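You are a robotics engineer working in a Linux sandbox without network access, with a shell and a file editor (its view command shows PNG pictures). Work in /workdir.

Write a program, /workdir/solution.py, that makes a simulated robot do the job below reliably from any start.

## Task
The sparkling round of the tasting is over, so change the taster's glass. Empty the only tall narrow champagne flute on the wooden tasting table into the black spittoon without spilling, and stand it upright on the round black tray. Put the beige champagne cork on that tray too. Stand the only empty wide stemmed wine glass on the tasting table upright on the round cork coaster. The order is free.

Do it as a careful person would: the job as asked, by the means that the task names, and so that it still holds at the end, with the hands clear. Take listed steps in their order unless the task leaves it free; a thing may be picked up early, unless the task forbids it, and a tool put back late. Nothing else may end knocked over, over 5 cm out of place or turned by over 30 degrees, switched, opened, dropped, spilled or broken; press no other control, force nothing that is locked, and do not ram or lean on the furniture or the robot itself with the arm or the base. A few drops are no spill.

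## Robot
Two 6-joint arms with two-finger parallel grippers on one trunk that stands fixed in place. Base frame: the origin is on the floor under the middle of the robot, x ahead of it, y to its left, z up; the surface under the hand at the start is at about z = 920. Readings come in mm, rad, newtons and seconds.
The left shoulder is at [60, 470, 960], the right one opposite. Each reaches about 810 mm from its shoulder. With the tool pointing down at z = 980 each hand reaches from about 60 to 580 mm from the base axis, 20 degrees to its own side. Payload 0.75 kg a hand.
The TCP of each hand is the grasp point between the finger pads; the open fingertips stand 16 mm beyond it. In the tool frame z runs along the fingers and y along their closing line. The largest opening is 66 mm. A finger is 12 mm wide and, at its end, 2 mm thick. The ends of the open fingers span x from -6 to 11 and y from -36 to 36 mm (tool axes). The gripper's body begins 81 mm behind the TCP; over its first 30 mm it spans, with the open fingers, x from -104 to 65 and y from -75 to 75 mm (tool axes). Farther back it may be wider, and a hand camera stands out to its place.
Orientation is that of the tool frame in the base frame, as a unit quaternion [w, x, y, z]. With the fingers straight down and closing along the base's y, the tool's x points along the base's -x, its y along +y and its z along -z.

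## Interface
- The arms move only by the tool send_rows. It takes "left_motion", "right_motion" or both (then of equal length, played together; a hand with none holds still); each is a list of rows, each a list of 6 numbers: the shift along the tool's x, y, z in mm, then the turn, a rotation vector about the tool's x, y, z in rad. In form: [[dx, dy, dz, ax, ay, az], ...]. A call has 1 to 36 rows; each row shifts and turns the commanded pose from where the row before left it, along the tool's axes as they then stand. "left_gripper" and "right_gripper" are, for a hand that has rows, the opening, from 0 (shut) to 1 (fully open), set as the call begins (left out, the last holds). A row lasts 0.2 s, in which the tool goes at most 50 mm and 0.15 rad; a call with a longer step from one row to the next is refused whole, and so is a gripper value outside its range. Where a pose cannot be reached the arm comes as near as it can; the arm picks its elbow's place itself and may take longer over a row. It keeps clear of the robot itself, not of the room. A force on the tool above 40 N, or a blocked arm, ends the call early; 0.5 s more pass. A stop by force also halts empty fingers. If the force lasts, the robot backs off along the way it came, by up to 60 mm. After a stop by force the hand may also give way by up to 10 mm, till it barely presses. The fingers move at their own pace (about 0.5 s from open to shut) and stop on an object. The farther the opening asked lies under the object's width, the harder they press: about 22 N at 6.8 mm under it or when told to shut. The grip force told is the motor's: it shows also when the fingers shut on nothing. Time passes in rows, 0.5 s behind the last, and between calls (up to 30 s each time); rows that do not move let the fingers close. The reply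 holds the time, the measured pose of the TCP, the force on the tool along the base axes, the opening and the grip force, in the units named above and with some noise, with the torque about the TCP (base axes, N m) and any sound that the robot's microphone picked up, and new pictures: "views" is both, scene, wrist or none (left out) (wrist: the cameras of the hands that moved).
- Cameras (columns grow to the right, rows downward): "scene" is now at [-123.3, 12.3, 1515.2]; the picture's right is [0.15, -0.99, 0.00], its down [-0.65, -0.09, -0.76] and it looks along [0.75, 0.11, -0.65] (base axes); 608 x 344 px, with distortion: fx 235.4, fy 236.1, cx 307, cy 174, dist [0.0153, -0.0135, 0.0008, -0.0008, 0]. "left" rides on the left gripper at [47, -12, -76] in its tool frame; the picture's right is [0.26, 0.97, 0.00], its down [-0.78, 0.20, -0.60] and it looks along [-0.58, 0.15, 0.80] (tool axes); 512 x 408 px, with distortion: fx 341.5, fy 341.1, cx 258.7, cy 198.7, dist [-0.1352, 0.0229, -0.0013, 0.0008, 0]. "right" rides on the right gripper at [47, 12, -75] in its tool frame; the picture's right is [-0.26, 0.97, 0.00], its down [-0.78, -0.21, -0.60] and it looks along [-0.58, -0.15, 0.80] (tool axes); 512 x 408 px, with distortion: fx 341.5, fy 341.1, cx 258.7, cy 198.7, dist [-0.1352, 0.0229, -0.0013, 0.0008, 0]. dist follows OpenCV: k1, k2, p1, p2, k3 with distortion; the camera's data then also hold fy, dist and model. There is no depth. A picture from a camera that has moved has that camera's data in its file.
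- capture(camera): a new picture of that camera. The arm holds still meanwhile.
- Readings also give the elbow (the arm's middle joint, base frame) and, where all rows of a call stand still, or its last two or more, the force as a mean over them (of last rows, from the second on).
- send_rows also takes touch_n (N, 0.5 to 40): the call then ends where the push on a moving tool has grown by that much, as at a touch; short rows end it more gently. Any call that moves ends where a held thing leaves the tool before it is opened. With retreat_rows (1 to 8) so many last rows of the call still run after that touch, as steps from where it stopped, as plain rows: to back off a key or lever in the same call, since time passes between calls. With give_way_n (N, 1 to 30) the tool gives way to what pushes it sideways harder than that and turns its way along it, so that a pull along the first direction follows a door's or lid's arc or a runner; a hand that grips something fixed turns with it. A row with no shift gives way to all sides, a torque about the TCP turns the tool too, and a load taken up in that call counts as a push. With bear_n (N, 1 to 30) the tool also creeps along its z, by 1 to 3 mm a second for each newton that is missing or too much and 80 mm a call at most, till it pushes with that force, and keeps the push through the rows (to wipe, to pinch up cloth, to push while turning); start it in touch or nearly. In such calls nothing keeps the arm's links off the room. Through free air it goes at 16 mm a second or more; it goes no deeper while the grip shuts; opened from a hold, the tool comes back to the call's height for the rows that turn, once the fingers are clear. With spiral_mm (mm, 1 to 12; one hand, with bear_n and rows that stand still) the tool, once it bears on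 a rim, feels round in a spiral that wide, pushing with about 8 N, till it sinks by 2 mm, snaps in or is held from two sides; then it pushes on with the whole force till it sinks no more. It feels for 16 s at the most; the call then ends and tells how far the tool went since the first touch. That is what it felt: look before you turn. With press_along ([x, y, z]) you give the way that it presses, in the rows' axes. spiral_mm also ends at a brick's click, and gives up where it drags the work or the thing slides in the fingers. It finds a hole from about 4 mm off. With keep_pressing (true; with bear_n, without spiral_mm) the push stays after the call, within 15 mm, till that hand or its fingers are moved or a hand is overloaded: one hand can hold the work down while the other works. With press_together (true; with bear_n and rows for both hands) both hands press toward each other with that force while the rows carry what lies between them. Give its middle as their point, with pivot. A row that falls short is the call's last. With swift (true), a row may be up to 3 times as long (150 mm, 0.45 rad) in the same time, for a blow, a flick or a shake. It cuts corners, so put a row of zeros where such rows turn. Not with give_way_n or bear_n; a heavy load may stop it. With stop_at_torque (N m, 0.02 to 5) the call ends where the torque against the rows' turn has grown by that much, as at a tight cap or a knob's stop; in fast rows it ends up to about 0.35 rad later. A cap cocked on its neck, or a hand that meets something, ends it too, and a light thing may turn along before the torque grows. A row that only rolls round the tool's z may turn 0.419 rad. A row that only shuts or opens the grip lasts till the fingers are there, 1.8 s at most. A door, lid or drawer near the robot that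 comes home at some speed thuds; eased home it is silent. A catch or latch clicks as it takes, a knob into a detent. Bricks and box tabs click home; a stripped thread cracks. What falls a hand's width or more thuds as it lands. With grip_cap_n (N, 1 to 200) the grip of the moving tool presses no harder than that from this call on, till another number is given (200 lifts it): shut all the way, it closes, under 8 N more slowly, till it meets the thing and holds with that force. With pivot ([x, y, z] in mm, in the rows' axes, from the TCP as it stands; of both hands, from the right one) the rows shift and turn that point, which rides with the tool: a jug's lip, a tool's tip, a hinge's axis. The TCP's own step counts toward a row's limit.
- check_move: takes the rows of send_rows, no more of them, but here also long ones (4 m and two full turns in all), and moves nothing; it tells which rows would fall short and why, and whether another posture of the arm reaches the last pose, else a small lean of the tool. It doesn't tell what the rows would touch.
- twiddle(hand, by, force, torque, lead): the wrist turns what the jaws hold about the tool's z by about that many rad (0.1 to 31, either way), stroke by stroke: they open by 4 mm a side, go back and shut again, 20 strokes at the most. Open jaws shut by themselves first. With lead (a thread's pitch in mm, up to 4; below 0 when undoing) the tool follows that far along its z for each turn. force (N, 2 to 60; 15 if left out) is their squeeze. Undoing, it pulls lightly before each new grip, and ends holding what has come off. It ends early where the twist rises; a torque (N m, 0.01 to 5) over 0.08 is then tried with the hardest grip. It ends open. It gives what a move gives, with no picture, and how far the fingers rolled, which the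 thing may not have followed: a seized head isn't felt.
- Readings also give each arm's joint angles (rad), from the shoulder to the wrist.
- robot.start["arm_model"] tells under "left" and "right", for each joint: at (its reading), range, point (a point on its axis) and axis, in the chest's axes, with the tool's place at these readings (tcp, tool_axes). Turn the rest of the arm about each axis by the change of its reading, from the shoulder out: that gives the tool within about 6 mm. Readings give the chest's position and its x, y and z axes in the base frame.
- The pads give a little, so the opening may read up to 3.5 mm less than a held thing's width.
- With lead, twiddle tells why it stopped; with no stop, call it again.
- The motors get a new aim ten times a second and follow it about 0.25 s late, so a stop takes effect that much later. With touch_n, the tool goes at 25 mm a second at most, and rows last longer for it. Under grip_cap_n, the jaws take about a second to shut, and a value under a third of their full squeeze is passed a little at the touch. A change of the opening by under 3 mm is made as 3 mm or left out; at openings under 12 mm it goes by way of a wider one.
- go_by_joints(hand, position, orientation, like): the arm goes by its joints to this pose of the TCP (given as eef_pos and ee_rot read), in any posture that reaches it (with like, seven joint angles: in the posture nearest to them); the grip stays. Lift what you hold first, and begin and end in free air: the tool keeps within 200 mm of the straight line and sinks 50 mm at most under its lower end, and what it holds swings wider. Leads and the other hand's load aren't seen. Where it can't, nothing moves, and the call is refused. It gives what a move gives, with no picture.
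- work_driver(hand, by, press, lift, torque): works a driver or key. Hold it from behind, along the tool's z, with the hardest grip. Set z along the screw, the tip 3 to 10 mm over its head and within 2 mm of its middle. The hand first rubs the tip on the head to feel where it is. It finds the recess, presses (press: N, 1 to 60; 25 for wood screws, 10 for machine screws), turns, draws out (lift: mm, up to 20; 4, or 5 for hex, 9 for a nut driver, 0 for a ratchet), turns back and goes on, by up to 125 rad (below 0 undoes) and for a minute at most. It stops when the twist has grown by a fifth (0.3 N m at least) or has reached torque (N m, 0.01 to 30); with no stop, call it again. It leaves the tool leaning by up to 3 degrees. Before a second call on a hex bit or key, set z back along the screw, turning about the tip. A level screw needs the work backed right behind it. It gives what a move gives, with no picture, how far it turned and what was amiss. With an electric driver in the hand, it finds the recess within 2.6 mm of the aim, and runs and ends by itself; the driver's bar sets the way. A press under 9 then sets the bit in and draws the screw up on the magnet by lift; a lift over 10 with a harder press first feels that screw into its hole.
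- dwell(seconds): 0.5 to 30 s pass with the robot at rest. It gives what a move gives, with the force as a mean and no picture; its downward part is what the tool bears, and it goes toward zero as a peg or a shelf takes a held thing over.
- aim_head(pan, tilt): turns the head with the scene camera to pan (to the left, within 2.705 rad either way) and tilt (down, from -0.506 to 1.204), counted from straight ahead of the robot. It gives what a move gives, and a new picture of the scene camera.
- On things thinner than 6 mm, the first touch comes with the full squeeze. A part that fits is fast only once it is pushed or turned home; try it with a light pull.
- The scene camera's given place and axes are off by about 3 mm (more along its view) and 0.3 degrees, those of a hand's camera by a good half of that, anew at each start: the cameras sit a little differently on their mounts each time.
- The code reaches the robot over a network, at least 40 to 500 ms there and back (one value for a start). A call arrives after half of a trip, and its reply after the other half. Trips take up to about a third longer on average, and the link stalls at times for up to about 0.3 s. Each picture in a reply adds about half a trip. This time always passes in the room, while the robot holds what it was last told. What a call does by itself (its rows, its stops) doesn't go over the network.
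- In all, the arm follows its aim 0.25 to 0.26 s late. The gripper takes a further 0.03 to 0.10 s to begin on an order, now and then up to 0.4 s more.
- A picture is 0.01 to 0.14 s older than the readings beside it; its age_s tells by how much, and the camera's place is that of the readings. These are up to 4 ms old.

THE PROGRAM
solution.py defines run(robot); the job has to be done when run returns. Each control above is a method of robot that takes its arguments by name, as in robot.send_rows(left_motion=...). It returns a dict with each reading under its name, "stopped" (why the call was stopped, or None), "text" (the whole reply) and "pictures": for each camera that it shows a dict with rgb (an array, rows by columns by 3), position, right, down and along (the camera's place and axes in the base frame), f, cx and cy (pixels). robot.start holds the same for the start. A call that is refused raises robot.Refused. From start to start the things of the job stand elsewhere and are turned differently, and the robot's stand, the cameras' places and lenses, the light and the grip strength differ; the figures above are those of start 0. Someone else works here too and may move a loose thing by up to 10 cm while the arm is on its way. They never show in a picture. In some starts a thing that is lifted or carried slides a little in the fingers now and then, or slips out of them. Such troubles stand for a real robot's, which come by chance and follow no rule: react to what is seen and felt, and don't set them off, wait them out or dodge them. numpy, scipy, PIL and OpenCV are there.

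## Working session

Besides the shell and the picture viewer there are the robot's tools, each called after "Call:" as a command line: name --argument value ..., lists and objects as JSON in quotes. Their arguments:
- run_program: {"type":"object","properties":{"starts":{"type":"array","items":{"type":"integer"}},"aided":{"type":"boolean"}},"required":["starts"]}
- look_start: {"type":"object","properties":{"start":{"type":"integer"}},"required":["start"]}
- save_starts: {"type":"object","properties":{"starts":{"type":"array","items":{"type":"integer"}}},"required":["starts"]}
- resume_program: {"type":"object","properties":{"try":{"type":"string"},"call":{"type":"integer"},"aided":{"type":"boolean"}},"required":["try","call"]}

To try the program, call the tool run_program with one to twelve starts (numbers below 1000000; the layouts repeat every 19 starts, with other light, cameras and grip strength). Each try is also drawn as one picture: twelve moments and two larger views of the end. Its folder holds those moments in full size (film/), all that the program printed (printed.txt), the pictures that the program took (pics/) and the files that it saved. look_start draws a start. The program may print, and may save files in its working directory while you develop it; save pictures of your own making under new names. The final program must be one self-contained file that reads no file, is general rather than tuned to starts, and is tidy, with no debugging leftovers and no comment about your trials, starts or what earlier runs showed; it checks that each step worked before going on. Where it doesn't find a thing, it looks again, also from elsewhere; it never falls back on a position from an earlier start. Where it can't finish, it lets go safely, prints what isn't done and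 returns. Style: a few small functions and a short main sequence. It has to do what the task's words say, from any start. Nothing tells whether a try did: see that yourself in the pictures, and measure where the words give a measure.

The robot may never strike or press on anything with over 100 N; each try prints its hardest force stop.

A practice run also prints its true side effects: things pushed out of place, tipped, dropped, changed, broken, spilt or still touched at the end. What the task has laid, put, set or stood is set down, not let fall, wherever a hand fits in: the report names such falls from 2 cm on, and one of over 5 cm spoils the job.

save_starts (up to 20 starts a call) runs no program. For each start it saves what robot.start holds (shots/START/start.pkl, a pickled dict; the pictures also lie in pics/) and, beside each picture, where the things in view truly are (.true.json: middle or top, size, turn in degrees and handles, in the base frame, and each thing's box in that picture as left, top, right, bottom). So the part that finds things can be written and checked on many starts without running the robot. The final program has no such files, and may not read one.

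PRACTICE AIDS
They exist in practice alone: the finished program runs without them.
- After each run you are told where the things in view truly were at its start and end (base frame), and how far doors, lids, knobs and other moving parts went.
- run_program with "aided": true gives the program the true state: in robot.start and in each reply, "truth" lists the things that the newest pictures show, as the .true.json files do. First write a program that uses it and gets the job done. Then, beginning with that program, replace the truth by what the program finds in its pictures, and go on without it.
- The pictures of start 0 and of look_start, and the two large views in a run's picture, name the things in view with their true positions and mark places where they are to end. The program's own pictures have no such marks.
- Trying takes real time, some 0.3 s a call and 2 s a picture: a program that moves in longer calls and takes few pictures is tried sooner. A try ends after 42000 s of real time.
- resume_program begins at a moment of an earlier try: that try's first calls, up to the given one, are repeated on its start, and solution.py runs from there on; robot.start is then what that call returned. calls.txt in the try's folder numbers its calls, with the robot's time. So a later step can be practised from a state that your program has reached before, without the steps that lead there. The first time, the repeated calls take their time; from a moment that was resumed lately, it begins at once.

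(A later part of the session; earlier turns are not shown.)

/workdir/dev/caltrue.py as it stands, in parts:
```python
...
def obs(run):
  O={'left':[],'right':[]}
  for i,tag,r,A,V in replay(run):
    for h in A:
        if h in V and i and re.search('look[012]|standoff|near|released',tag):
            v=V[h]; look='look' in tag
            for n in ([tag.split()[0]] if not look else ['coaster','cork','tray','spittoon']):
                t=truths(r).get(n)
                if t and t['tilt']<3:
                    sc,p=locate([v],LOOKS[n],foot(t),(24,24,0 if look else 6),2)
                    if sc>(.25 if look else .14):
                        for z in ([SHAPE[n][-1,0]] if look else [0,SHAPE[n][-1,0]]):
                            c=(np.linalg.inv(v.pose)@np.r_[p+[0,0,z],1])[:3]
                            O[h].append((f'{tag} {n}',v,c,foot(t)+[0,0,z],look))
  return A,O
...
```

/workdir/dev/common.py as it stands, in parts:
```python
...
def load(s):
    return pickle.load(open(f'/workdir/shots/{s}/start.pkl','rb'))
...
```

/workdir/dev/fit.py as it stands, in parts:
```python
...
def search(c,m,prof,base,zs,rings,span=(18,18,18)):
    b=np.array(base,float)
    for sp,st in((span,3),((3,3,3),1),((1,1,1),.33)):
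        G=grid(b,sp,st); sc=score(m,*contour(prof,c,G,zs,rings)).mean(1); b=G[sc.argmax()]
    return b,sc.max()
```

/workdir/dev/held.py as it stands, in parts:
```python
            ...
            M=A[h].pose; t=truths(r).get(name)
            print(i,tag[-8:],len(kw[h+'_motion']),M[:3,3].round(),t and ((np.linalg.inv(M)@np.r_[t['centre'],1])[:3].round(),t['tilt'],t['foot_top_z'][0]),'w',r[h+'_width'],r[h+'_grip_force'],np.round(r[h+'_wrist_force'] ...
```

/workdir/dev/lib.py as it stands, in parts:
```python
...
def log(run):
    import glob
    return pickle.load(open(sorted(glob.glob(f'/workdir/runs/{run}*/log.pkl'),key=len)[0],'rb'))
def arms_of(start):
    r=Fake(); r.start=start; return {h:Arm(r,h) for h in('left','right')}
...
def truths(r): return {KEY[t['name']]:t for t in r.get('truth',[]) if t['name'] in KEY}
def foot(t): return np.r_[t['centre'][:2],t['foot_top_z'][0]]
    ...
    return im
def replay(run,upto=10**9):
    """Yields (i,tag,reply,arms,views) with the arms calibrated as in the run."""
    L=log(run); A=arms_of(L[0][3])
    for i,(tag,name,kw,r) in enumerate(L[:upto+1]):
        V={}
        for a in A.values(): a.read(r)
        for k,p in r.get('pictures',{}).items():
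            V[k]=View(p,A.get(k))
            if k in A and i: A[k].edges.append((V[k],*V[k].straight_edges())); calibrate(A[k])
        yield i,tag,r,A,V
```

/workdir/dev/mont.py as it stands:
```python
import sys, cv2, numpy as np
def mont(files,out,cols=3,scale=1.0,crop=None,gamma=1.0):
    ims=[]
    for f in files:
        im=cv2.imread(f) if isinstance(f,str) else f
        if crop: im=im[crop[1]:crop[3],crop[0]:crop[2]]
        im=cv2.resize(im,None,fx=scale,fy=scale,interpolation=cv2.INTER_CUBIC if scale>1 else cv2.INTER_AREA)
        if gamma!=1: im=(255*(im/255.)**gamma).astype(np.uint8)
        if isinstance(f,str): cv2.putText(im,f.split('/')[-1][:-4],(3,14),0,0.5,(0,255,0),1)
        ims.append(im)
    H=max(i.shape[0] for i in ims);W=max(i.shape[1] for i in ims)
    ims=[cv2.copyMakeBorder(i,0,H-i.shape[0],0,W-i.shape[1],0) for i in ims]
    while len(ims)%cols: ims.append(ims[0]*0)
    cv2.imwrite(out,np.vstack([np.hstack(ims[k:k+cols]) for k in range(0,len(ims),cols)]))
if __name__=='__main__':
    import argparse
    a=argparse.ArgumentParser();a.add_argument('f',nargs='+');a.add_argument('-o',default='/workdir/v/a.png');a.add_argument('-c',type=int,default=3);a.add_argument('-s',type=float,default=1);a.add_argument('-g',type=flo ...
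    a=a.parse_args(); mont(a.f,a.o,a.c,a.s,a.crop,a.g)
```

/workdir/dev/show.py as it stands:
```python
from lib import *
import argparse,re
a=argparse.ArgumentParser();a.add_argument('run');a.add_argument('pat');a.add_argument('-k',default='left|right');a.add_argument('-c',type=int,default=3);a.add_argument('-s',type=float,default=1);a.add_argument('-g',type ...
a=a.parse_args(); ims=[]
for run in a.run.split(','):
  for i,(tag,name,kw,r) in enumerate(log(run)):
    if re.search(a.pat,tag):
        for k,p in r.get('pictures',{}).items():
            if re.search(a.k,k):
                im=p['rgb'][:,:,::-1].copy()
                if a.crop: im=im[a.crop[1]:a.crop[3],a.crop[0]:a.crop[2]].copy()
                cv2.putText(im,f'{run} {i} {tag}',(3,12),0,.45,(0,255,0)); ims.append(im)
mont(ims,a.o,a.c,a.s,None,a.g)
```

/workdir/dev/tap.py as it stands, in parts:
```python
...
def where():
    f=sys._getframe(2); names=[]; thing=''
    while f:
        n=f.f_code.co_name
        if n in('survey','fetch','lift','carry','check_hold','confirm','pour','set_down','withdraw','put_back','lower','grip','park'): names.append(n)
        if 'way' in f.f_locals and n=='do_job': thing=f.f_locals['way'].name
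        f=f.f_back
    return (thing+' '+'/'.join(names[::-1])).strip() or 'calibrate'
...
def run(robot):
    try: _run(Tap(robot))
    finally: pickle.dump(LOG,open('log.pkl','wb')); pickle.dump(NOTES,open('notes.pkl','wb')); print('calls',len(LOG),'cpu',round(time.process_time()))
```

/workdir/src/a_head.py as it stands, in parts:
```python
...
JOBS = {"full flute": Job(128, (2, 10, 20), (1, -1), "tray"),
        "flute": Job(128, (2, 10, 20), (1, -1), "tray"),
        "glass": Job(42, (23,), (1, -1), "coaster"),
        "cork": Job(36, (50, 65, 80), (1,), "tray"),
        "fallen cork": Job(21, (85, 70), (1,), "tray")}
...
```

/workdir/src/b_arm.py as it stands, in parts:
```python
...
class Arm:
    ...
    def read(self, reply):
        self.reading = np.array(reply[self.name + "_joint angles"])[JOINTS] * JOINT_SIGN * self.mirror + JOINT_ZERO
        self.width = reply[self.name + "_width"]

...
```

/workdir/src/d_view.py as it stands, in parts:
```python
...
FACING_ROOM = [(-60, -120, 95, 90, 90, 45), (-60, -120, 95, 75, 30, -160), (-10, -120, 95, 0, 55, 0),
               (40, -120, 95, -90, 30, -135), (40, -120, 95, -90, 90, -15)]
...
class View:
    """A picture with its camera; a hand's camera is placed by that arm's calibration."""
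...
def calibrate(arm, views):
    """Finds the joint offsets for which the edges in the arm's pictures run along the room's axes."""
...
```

Call:
run_program --starts '[0,102,108]' --aided true

```text
start 0: the program ran to its end; ended at 628 s after 228 calls; force stops 0; side effects: none; picture: runs/017_start0/film.png
truly, at the start (base frame, mm): champagne flute middle [394.0, 142.0, 1028.0], turned -23.0 degrees; spittoon middle [641.0, 201.0, 1003.0], turned 77.0 degrees; round tray middle [491.0, -110.0, 932.0], turned -90.0 degrees; champagne cork middle [303.0, 19.0, 944.0], turned -179.0 degrees; white wine glass middle [487.0, 303.0, 1026.0], turned 10.0 degrees; coaster middle [348.0, 303.0, 923.0], turned 174.0 degrees; jar lid middle [582.0, 489.0, 981.0], turned -94.0 degrees; jar lid middle [578.0, 411.0, 981.0], turned -87.0 degrees; jar lid middle [584.0, 567.0, 981.0], turned -92.0 degrees; aroma jar middle [582.0, 489.0, 952.0], turned -94.0 degrees; aroma jar middle [578.0, 411.0, 952.0], turned -87.0 degrees; jar lid middle [580.0, 333.0, 981.0], turned -96.0 degrees; aroma jar middle [584.0, 567.0, 952.0], turned -92.0 degrees; dark chocolate middle [577.0, -379.0, 933.0], turned -157.0 degrees; jar lid middle [582.0, 645.0, 981.0], turned -101.0 degrees; aroma jar middle [580.0, 333.0, 952.0], turned -96.0 degrees
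truly, at the end (base frame, mm): champagne flute middle [528.0, -86.0, 1032.0], turned -41.0 degrees; spittoon middle [641.0, 201.0, 1003.0], turned 77.0 degrees; round tray middle [491.0, -110.0, 932.0], turned -90.0 degrees; champagne cork middle [417.0, -107.0, 948.0], turned 146.0 degrees; white wine glass middle [357.0, 304.0, 1032.0], turned 9.0 degrees; coaster middle [349.0, 302.0, 923.0], turned 174.0 degrees; jar lid middle [582.0, 489.0, 981.0], turned -94.0 degrees; jar lid middle [584.0, 567.0, 981.0], turned -92.0 degrees; jar lid middle [580.0, 333.0, 981.0], turned -96.0 degrees; aroma jar middle [582.0, 489.0, 952.0], turned -94.0 degrees; jar lid middle [582.0, 645.0, 981.0], turned -101.0 degrees; aroma jar middle [584.0, 567.0, 952.0], turned -92.0 degrees; dark chocolate middle [577.0, -379.0, 933.0], turned -157.0 degrees; aroma jar middle [580.0, 333.0, 952.0], turned -96.0 degrees; dark chocolate middle [607.0, -391.0, 933.0], turned -66.0 degrees; dark chocolate middle [589.0, -349.0, 933.0], turned 109.0 degrees
truly, parts that move: right table drawer slides from 0 (shut) to 340 (open) mm: 0 at the start, 0 to 0 on the way, 0 at the end; left table drawer slides from 0 (shut) to 340 (open) mm: 0 at the start, 0 to 0 on the way, 0 at the end
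S44 j4 spittoon[5. 1.] todo full flute glass cork
  H 58 full flute l [-5.  8.  4.] t 1 w 52.4 d 10
  H 60 full flute l [-8.  9.  4.] t 4 w 52.4 d 5
  H 73 flute l [-5. 11.  5.] t 4 w 52.2 d 1
S117 j4 todo glass cork
S174 j4 coaster[2. 5.] spittoon[5. 1.] todo cork
S229 j4 coaster[2. 5.] spittoon[5. 2.] todo
Not done: nothing - not found: nothing
calls 229 cpu 43

start 102: the program ran to its end; ended at 559 s after 223 calls; force stops 0; side effects: none; picture: runs/017_start102/film.png
truly, at the start (base frame, mm): champagne flute middle [432.0, 103.0, 1028.0], turned 38.0 degrees; spittoon middle [598.0, 128.0, 1003.0], turned 89.0 degrees; round tray middle [527.0, -141.0, 932.0], turned 171.0 degrees; champagne cork middle [307.0, 26.0, 944.0], turned 118.0 degrees; white wine glass middle [431.0, 289.0, 1026.0], turned 82.0 degrees; coaster middle [305.0, 226.0, 923.0], turned -4.0 degrees; jar lid middle [564.0, 441.0, 981.0], turned -94.0 degrees; jar lid middle [566.0, 519.0, 981.0], turned -92.0 degrees; jar lid middle [560.0, 363.0, 981.0], turned -87.0 degrees; aroma jar middle [564.0, 441.0, 952.0], turned -94.0 degrees; jar lid middle [564.0, 597.0, 981.0], turned -101.0 degrees; aroma jar middle [566.0, 519.0, 952.0], turned -92.0 degrees; dark chocolate middle [559.0, -427.0, 933.0], turned -157.0 degrees; aroma jar middle [560.0, 363.0, 952.0], turned -87.0 degrees; dark chocolate middle [571.0, -397.0, 933.0], turned 109.0 degrees; aroma jar middle [564.0, 597.0, 952.0], turned -101.0 degrees
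truly, at the end (base frame, mm): champagne flute middle [521.0, -110.0, 1032.0], turned 30.0 degrees; spittoon middle [598.0, 128.0, 1003.0], turned 89.0 degrees; round tray middle [527.0, -141.0, 932.0], turned 171.0 degrees; champagne cork middle [486.0, -209.0, 948.0], turned 104.0 degrees; white wine glass middle [306.0, 226.0, 1032.0], turned 69.0 degrees; coaster middle [306.0, 225.0, 923.0], turned -5.0 degrees; jar lid middle [564.0, 441.0, 981.0], turned -94.0 degrees; jar lid middle [566.0, 519.0, 981.0], turned -92.0 degrees; jar lid middle [560.0, 363.0, 981.0], turned -87.0 degrees; jar lid middle [564.0, 597.0, 981.0], turned -101.0 degrees; aroma jar middle [564.0, 441.0, 952.0], turned -94.0 degrees; aroma jar middle [566.0, 519.0, 952.0], turned -92.0 degrees; dark chocolate middle [559.0, -427.0, 933.0], turned -157.0 degrees; jar lid middle [562.0, 285.0, 981.0], turned -96.0 degrees; aroma jar middle [564.0, 597.0, 952.0], turned -101.0 degrees; dark chocolate middle [571.0, -397.0, 933.0], turned 109.0 degrees
truly, parts that move: right table drawer slides from 0 (shut) to 340 (open) mm: 0 at the start, 0 to 0 on the way, 0 at the end; left table drawer slides from 0 (shut) to 340 (open) mm: 0 at the start, 0 to 0 on the way, 0 at the end
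S44 j3 todo full flute glass cork
  H 57 full flute l [ 1. -1.  8.] t 1 w 53.9 d 10
  H 59 full flute l [ 5. -4.  3.] t 3 w 53.9 d 12
  H 72 flute l [-1. -1.  7.] t 0 w 53.0 d 13
S113 j4 todo glass cork
S166 j5 todo cork
  H 180 cork r [ 9.  6. -3.] t 0 w 27.3 d 0
  H 184 cork r [10.  6. -1.] t 1 w 27.3 d 0
S224 j5 cork[5. 1.] todo
Not done: nothing - not found: nothing
calls 224 cpu 41

start 108: the program ran to its end; ended at 580 s after 238 calls; force stops 0; side effects: none; picture: runs/017_start108/film.png
truly, at the start (base frame, mm): champagne flute middle [321.0, -26.0, 1028.0], turned 11.0 degrees; spittoon middle [534.0, 53.0, 1003.0], turned 139.0 degrees; round tray middle [473.0, -241.0, 932.0], turned -90.0 degrees; champagne cork middle [288.0, -176.0, 944.0], turned 151.0 degrees; white wine glass middle [382.0, 249.0, 1026.0], turned 145.0 degrees; coaster middle [320.0, 97.0, 923.0], turned -162.0 degrees; jar lid middle [564.0, 514.0, 981.0], turned -101.0 degrees; jar lid middle [566.0, 436.0, 981.0], turned -92.0 degrees; jar lid middle [564.0, 358.0, 981.0], turned -94.0 degrees; aroma jar middle [564.0, 514.0, 952.0], turned -101.0 degrees; aroma jar middle [566.0, 436.0, 952.0], turned -92.0 degrees; dark chocolate middle [559.0, -510.0, 933.0], turned -157.0 degrees; dark chocolate middle [571.0, -480.0, 933.0], turned 109.0 degrees; aroma jar middle [564.0, 358.0, 952.0], turned -94.0 degrees; small dish middle [580.0, -501.0, 930.0], turned -90.0 degrees; jar lid middle [560.0, 280.0, 981.0], turned -87.0 degrees
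truly, at the end (base frame, mm): champagne flute middle [470.0, -275.0, 1032.0], turned 4.0 degrees; spittoon middle [534.0, 53.0, 1003.0], turned 140.0 degrees; round tray middle [541.0, -259.0, 932.0], turned -90.0 degrees; champagne cork middle [572.0, -250.0, 948.0], turned 159.0 degrees; white wine glass middle [329.0, 100.0, 1032.0], turned 132.0 degrees; coaster middle [321.0, 96.0, 923.0], turned -162.0 degrees; jar lid middle [564.0, 514.0, 981.0], turned -101.0 degrees; jar lid middle [566.0, 436.0, 981.0], turned -92.0 degrees; jar lid middle [564.0, 358.0, 981.0], turned -94.0 degrees; aroma jar middle [564.0, 514.0, 952.0], turned -101.0 degrees; aroma jar middle [566.0, 436.0, 952.0], turned -92.0 degrees; dark chocolate middle [559.0, -510.0, 933.0], turned -157.0 degrees; dark chocolate middle [571.0, -480.0, 933.0], turned 109.0 degrees; jar lid middle [560.0, 280.0, 981.0], turned -87.0 degrees; aroma jar middle [564.0, 358.0, 952.0], turned -94.0 degrees; small dish middle [580.0, -501.0, 930.0], turned -90.0 degrees
truly, parts that move: right table drawer slides from 0 (shut) to 340 (open) mm: 0 at the start, 0 to 0 on the way, 0 at the end; left table drawer slides from 0 (shut) to 340 (open) mm: 0 at the start, 0 to 0 on the way, 0 at the end
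S44 j5 cork[ 5. -3.] todo full flute glass cork
EVENT 55 cork fetch tray [473.0, -241.0, 932.0] [531.0, -256.0, 932.0] 0
EVENT 56 cork fetch tray [531.0, -256.0, 932.0] [541.0, -259.0, 932.0] 0
  H 60 cork r [12. -6.  1.] t 0 w 28.2 d 0
  H 64 cork r [11. -6.  1.] t 0 w 28.2 d 0
  H 67 cork r [11. -5.  1.] t 1 w 28.2 d 0
S108 j5 cork[ 5. -1.] todo full flute glass
  H 123 full flute r [ 11. -12.   6.] t 1 w 53.6 d 12
  H 126 full flute r [ 12. -13.   7.] t 4 w 53.6 d 1
  H 142 flute r [  9. -14.   7.] t 4 w 53.4 d 1
S181 j5 flute[ 5. -4.] cork[ 5. -1.] todo glass
S239 j5 flute[ 5. -4.] cork[ 5. -0.] todo
Not done: nothing - not found: nothing
calls 239 cpu 47
```

View /workdir/runs/017_start108/film.png

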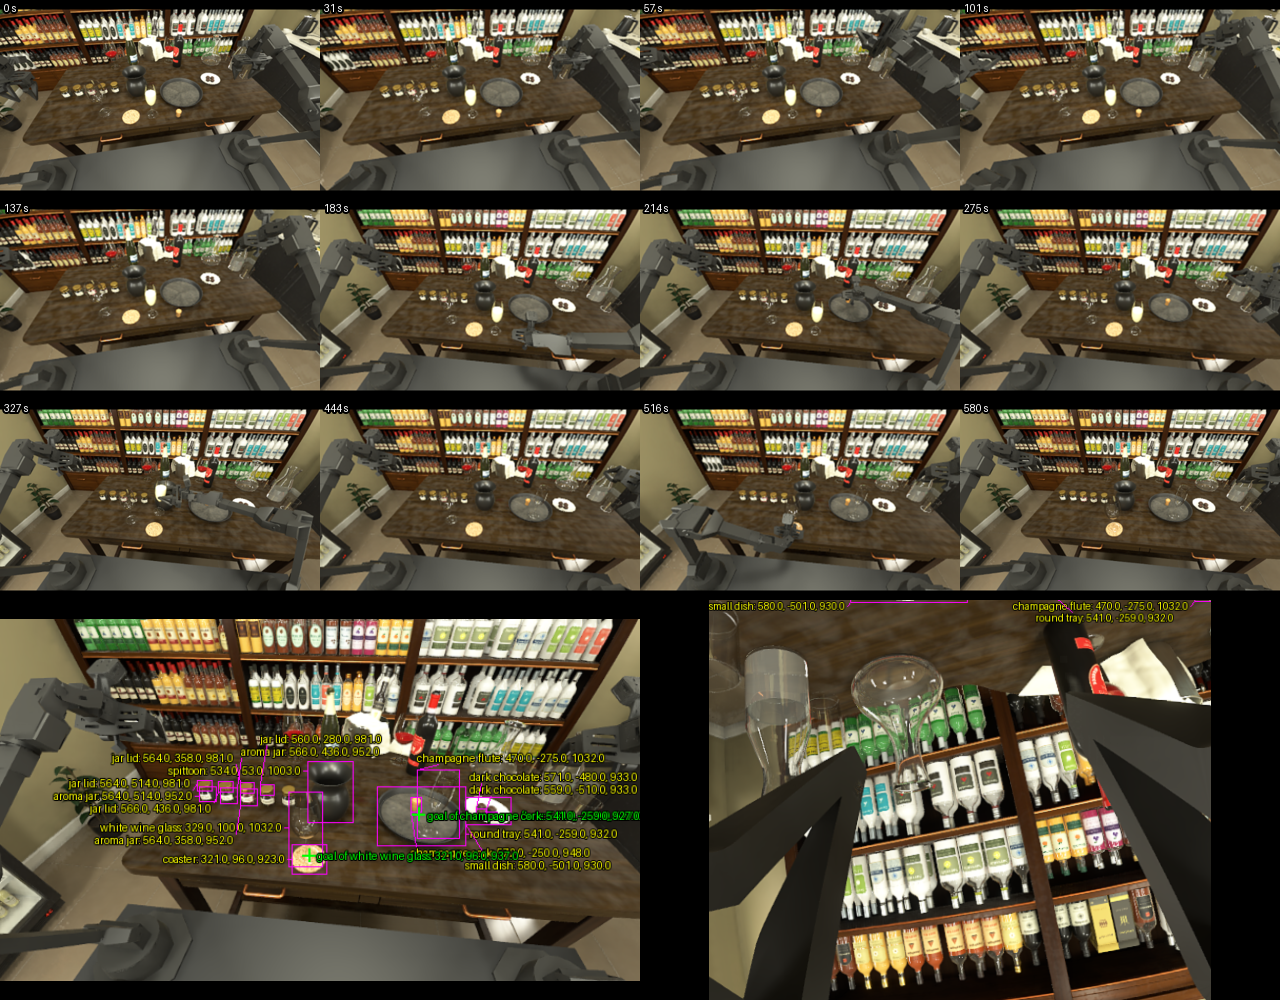

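```bash
cd /workdir; python3 - <<'E'
s=open('dev/lib.py').read()
i=s.index('def replay')
s=s[:i]+'''def replay(run,upto=10**9):
    """Yields (i,tag,reply,arms,views) with the arms calibrated as in the run."""
    L=log(run); A=arms_of(L[0][3]); cal={h:[] for h in A}
    for i,(tag,name,kw,r) in enumerate(L[:upto+1]):
        V={}
        for a in A.values(): a.read(r)
        for k,p in r.get('pictures',{}).items():
            V[k]=View(p,A.get(k))
            if k in A and tag=='calibrate':
                cal[k].append(V[k])
                if len(cal[k])==len(FACING_ROOM): calibrate(A[k],cal[k]); A[k].cal=cal[k]
        yield i,tag,r,A,V
'''
open('dev/lib.py','w').write(s)
s=open('dev/caltrue.py').read()
s=s.replace("re.search('look[012]|standoff|near|released',tag)","re.search('^survey$|fetch$',tag)").replace("look='look' in tag","look='survey' in tag").replace("[tag.split()[0]]","[tag.split()[-2]]")
s=s.replace("for i,tag,r,A,V in replay(run):","for i,tag,r,A,V in replay(run):\n    if tag=='survey' and i>50: continue")
open('dev/caltrue.py','w').write(s)
E
python3 dev/caltrue.py 017_start0 017_start102 017_start108; python3 dev/show.py 017_start108 calibrate -c 5 -s 0.6 -g 0.8
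```

```text
start0 l edges [-0.7  0.   0.   2.7  0.3 -2. ] truth [-0.6  0.9 -1.1  2.4  1.1 -1.9] [0.3 1.9 1.5] 16 rms 5.5 -> 1.8 max 3.5
start0 r edges [-0.2 -0.1 -0.1  0.5  0.   3.3] truth [-0.   0.1  0.1  0.6 -0.5  3.2] [-0.1  0.4  0.6] 12 rms 3.9 -> 2.1 max 5.7
start102 l edges [ 0.5 -0.2 -0.2 -2.2 -1.4  2.8] truth [ 0.4 -0.8  0.3 -2.3 -1.2  2.9] [ 1.3 -1.5 -5.4] 14 rms 4.8 -> 1.5 max 3.1
start102 r edges [ 0.1 -0.2 -0.2 -0.3 -1.7  1.6] truth [ 0.9 -1.6  1.3 -1.2 -2.1  2.2] [-0.1 -0.1 -0.3] 11 rms 6.0 -> 1.3 max 2.1
start108 l edges [-0.3  0.1  0.1  0.2 -0.1  0.6] truth [-0.2 -0.2 -0.1 -0.  -0.2  0.8] [0.3 0.3 0.1] 7 rms 4.5 -> 0.8 max 1.3
start108 r edges [ 0.3 -0.1 -0.1 -2.1 -2.2  5.1] truth [ 1.6 -0.2 -0.1 -2.3 -2.   5.2] [ 0.4 -2.1 -1.2] 17 rms 9.4 -> 2.3 max 4.5
```

View /workdir/v/a.png

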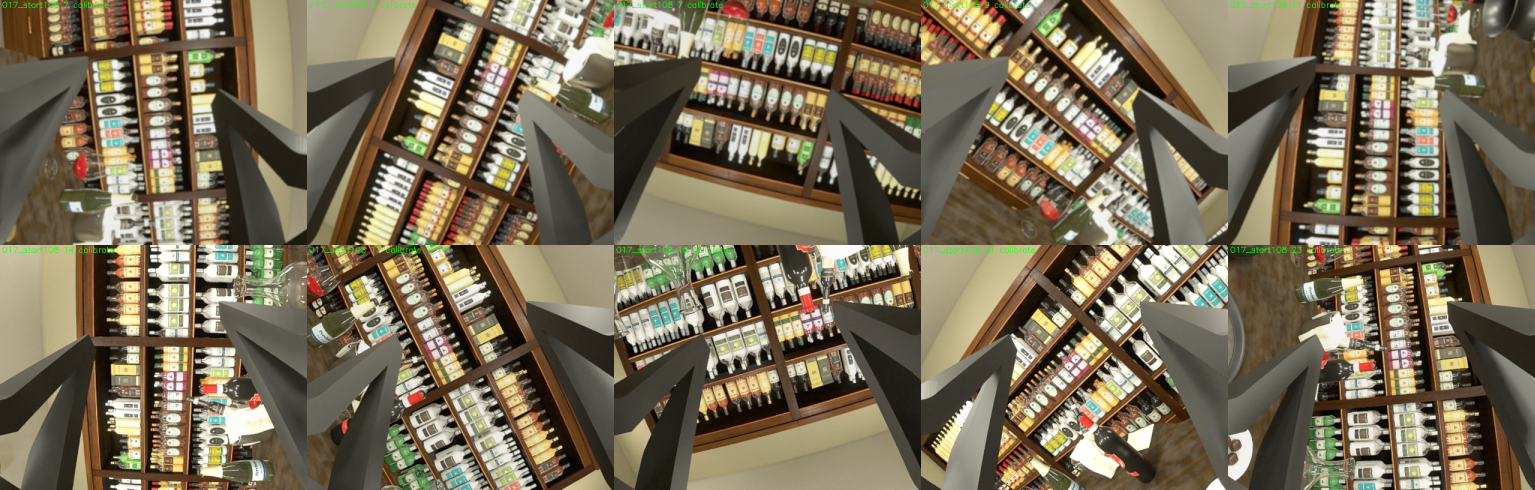

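```bash
cd /workdir; cat > dev/place.py <<'E'
from lib import *
np.set_printoptions(precision=0,suppress=True,linewidth=200)
name=sys.argv[1]
for run in sys.argv[2:]:
    N=pickle.load(open(f'runs/{run}/notes.pkl','rb')); L=log(run); print(run)
    for i,tag,r,A,V in replay(run):
        if tag.startswith(name) and ('set_down' in tag or 'check_hold' in tag) and 'park' not in tag:
            h=[h for h in A if h+'_motion' in L[i][2]][0]; w=[n[2] for n in N if n[0]<=i][-1]; t=truths(r); tg=JOBS[name].target
            M=A[h].pose
            print(i,tag[len(name):][-16:],'tcp-belief',M[:3,3]-w[tg],'true-tcp',name in t and foot(t[name])-M[:3,3],'true-target',name in t and tg in t and foot(t[name])-foot(t[tg]),name in t and t[name]['tilt'],np.round(r[h+'_wrist_force']))
E
python3 dev/place.py glass 017_start0 017_start108
```

```text
017_start0
128  lift/check_hold tcp-belief [132.  -5. 123.] true-tcp [  6.  -1. -37.] true-target [141.  -3.  86.] 0 [  2.   1. -11.]
131 carry/check_hold tcp-belief [ -3.  -1. 143.] true-tcp [  4.  -0. -39.] true-target [  4.   2. 104.] 1 [  8. -11.  -1.]
133  set_down tcp-belief [-2. -1. 97.] true-tcp [  5.  -1. -37.] true-target [ 6.  2. 60.] 0 [-1. -3.  5.]
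134  set_down tcp-belief [ -2.  -0. 100.] true-tcp [  6.  -1. -37.] true-target [ 7.  3. 63.] 0 [  1.  -2. -10.]
135  set_down/lower tcp-belief [-1. -1. 97.] true-tcp [  5.  -0. -37.] true-target [ 7.  3. 60.] 0 [ 1. -1.  5.]
136  set_down/lower tcp-belief [-1. -0. 93.] true-tcp [  5.  -0. -37.] true-target [ 7.  3. 56.] 0 [-1. -2.  5.]
137  set_down/lower tcp-belief [-1. -0. 88.] true-tcp [  5.  -0. -36.] true-target [ 7.  3. 52.] 0 [ 1. -2.  5.]
138  set_down/lower tcp-belief [-1. -0. 86.] true-tcp [  5.  -1. -38.] true-target [ 7.  2. 48.] 0 [ 0. -2.  5.]
139  set_down/lower tcp-belief [-1. -1. 81.] true-tcp [  5.  -1. -37.] true-target [ 7.  2. 44.] 0 [-0. -3.  5.]
140  set_down/lower tcp-belief [-1. -1. 76.] true-tcp [  5.  -1. -37.] true-target [ 7.  2. 39.] 0 [-1. -2.  5.]
141  set_down/lower tcp-belief [-1. -0. 73.] true-tcp [  5.  -0. -37.] true-target [ 7.  3. 36.] 0 [-0. -3.  5.]
142  set_down/lower tcp-belief [-1. -1. 69.] true-tcp [  6.  -0. -37.] true-target [ 8.  2. 32.] 0 [-1. -0.  5.]
143  set_down/lower tcp-belief [-0. -1. 65.] true-tcp [  5.  -0. -37.] true-target [ 8.  2. 28.] 0 [ 1. -2.  5.]
144  set_down/lower tcp-belief [-1. -0. 61.] true-tcp [  5.  -1. -37.] true-target [ 7.  2. 24.] 1 [ 0. -2.  5.]
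145  set_down/lower tcp-belief [-1. -1. 56.] true-tcp [  5.  -0. -36.] true-target [ 7.  3. 20.] 0 [-1. -2.  4.]
146  set_down/lower tcp-belief [-1. -1. 53.] true-tcp [  5.  -0. -37.] true-target [ 7.  2. 16.] 1 [-0. -3.  6.]
147  set_down/lower tcp-belief [-1. -1. 48.] true-tcp [  5.   1. -37.] true-target [ 7.  3. 11.] 0 [-1. -3.  5.]
148  set_down/lower tcp-belief [-2. -0. 44.] true-tcp [  6.  -0. -37.] true-target [7. 3. 7.] 1 [ 2. -2.  6.]
149  set_down/lower tcp-belief [-1. -1. 43.] true-tcp [  6.  -0. -37.] true-target [8. 2. 6.] 0 [-0.  1.  9.]
150  set_down/lower tcp-belief [-0. -2. 42.] true-tcp [  6.   0. -36.] true-target [8. 2. 6.] 0 [-3.  1. 15.]
151  set_down/lower tcp-belief [-0. -2. 42.] true-tcp [  6.  -1. -36.] true-target [8. 2. 6.] 0 [-1.  4.  6.]
152 wn/withdraw/grip tcp-belief [ 0. -2. 41.] true-tcp [  6.  -1. -35.] true-target [8. 2. 6.] 0 [-1.  4.  3.]
153 et_down/withdraw tcp-belief [-78. -30. 309.] true-tcp [  84.   27. -303.] true-target [8. 2. 6.] 0 [ 0. 10. -9.]
017_start108
191  lift/check_hold tcp-belief [ 55. 147. 124.] true-tcp [  6.   2. -39.] true-target [ 62. 151.  85.] 0 [  2.  -1. -10.]
194 carry/check_hold tcp-belief [ -1.   1. 138.] true-tcp [  7.   0. -38.] true-target [  7.   3. 100.] 0 [-2. 13. -3.]
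196  set_down tcp-belief [-2. -2. 99.] true-tcp [  6.   1. -38.] true-target [ 6.  0. 61.] 0 [ 0. -2.  5.]
197  set_down tcp-belief [-3.  1. 97.] true-tcp [  6.   1. -38.] true-target [ 5.  3. 59.] 0 [  4. -15.  -4.]
198  set_down tcp-belief [ -2.  -2. 101.] true-tcp [  6.   1. -37.] true-target [ 6.  1. 64.] 0 [-1.  1. -9.]
199  set_down tcp-belief [ -1.  -0. 102.] true-tcp [  6.   1. -39.] true-target [ 6.  2. 63.] 0 [  3. -10.  -5.]
200  set_down/lower tcp-belief [-1.  2. 98.] true-tcp [  7.   1. -39.] true-target [ 8.  4. 59.] 0 [-1. -2.  4.]
201  set_down/lower tcp-belief [-1.  2. 93.] true-tcp [  7.   1. -38.] true-target [ 8.  5. 55.] 0 [-2. -2.  5.]
202  set_down/lower tcp-belief [-1.  2. 89.] true-tcp [  7.   1. -38.] true-target [ 8.  5. 51.] 0 [-1. -1.  4.]
203  set_down/lower tcp-belief [-1.  3. 84.] true-tcp [  7.   1. -37.] true-target [ 8.  5. 47.] 0 [-1. -3.  4.]
204  set_down/lower tcp-belief [-1.  2. 80.] true-tcp [  7.   2. -38.] true-target [ 8.  5. 42.] 0 [0. 0. 4.]
205  set_down/lower tcp-belief [-1.  3. 77.] true-tcp [  7.   1. -38.] true-target [ 8.  5. 39.] 0 [-0. -2.  4.]
206  set_down/lower tcp-belief [-1.  3. 74.] true-tcp [  7.   1. -38.] true-target [ 8.  5. 36.] 0 [ 0. -2.  5.]
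207  set_down/lower tcp-belief [-1.  3. 70.] true-tcp [  7.   1. -38.] true-target [ 8.  5. 32.] 0 [-0. -3.  4.]
208  set_down/lower tcp-belief [-1.  3. 66.] true-tcp [  7.   1. -38.] true-target [ 8.  5. 28.] 0 [-1. -0.  5.]
209  set_down/lower tcp-belief [-1.  2. 62.] true-tcp [  7.   1. -39.] true-target [ 8.  5. 23.] 0 [-1. -2.  4.]
210  set_down/lower tcp-belief [-1.  2. 56.] true-tcp [  7.   1. -37.] true-target [ 8.  5. 19.] 0 [ 0. -2.  4.]
211  set_down/lower tcp-belief [-1.  2. 53.] true-tcp [  7.   1. -37.] true-target [ 8.  4. 16.] 0 [ 0. -2.  4.]
212  set_down/lower tcp-belief [-1.  2. 50.] true-tcp [  7.   1. -38.] true-target [ 8.  4. 12.] 0 [-0. -2.  5.]
213  set_down/lower tcp-belief [-1.  2. 46.] true-tcp [  7.   1. -38.] true-target [8. 4. 8.] 0 [-0. -3.  4.]
214  set_down/lower tcp-belief [-0.  2. 43.] true-tcp [  6.   1. -37.] true-target [7. 4. 6.] 0 [-2.  0.  6.]
215  set_down/lower tcp-belief [-0.  1. 43.] true-tcp [  6.   1. -37.] true-target [8. 3. 6.] 0 [-2.  0.  8.]
216  set_down/lower tcp-belief [ 1.  1. 43.] true-tcp [  6.   1. -37.] true-target [8. 4. 6.] 0 [-4.  2.  4.]
217 wn/withdraw/grip tcp-belief [ 1.  1. 43.] true-tcp [  6.   1. -37.] true-target [8. 4. 6.] 0 [ 1. -1. -0.]
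218 et_down/withdraw tcp-belief [-79.  11. 309.] true-tcp [  86.   -9. -303.] true-target [8. 4. 6.] 0 [ 2. 13. -9.]
```

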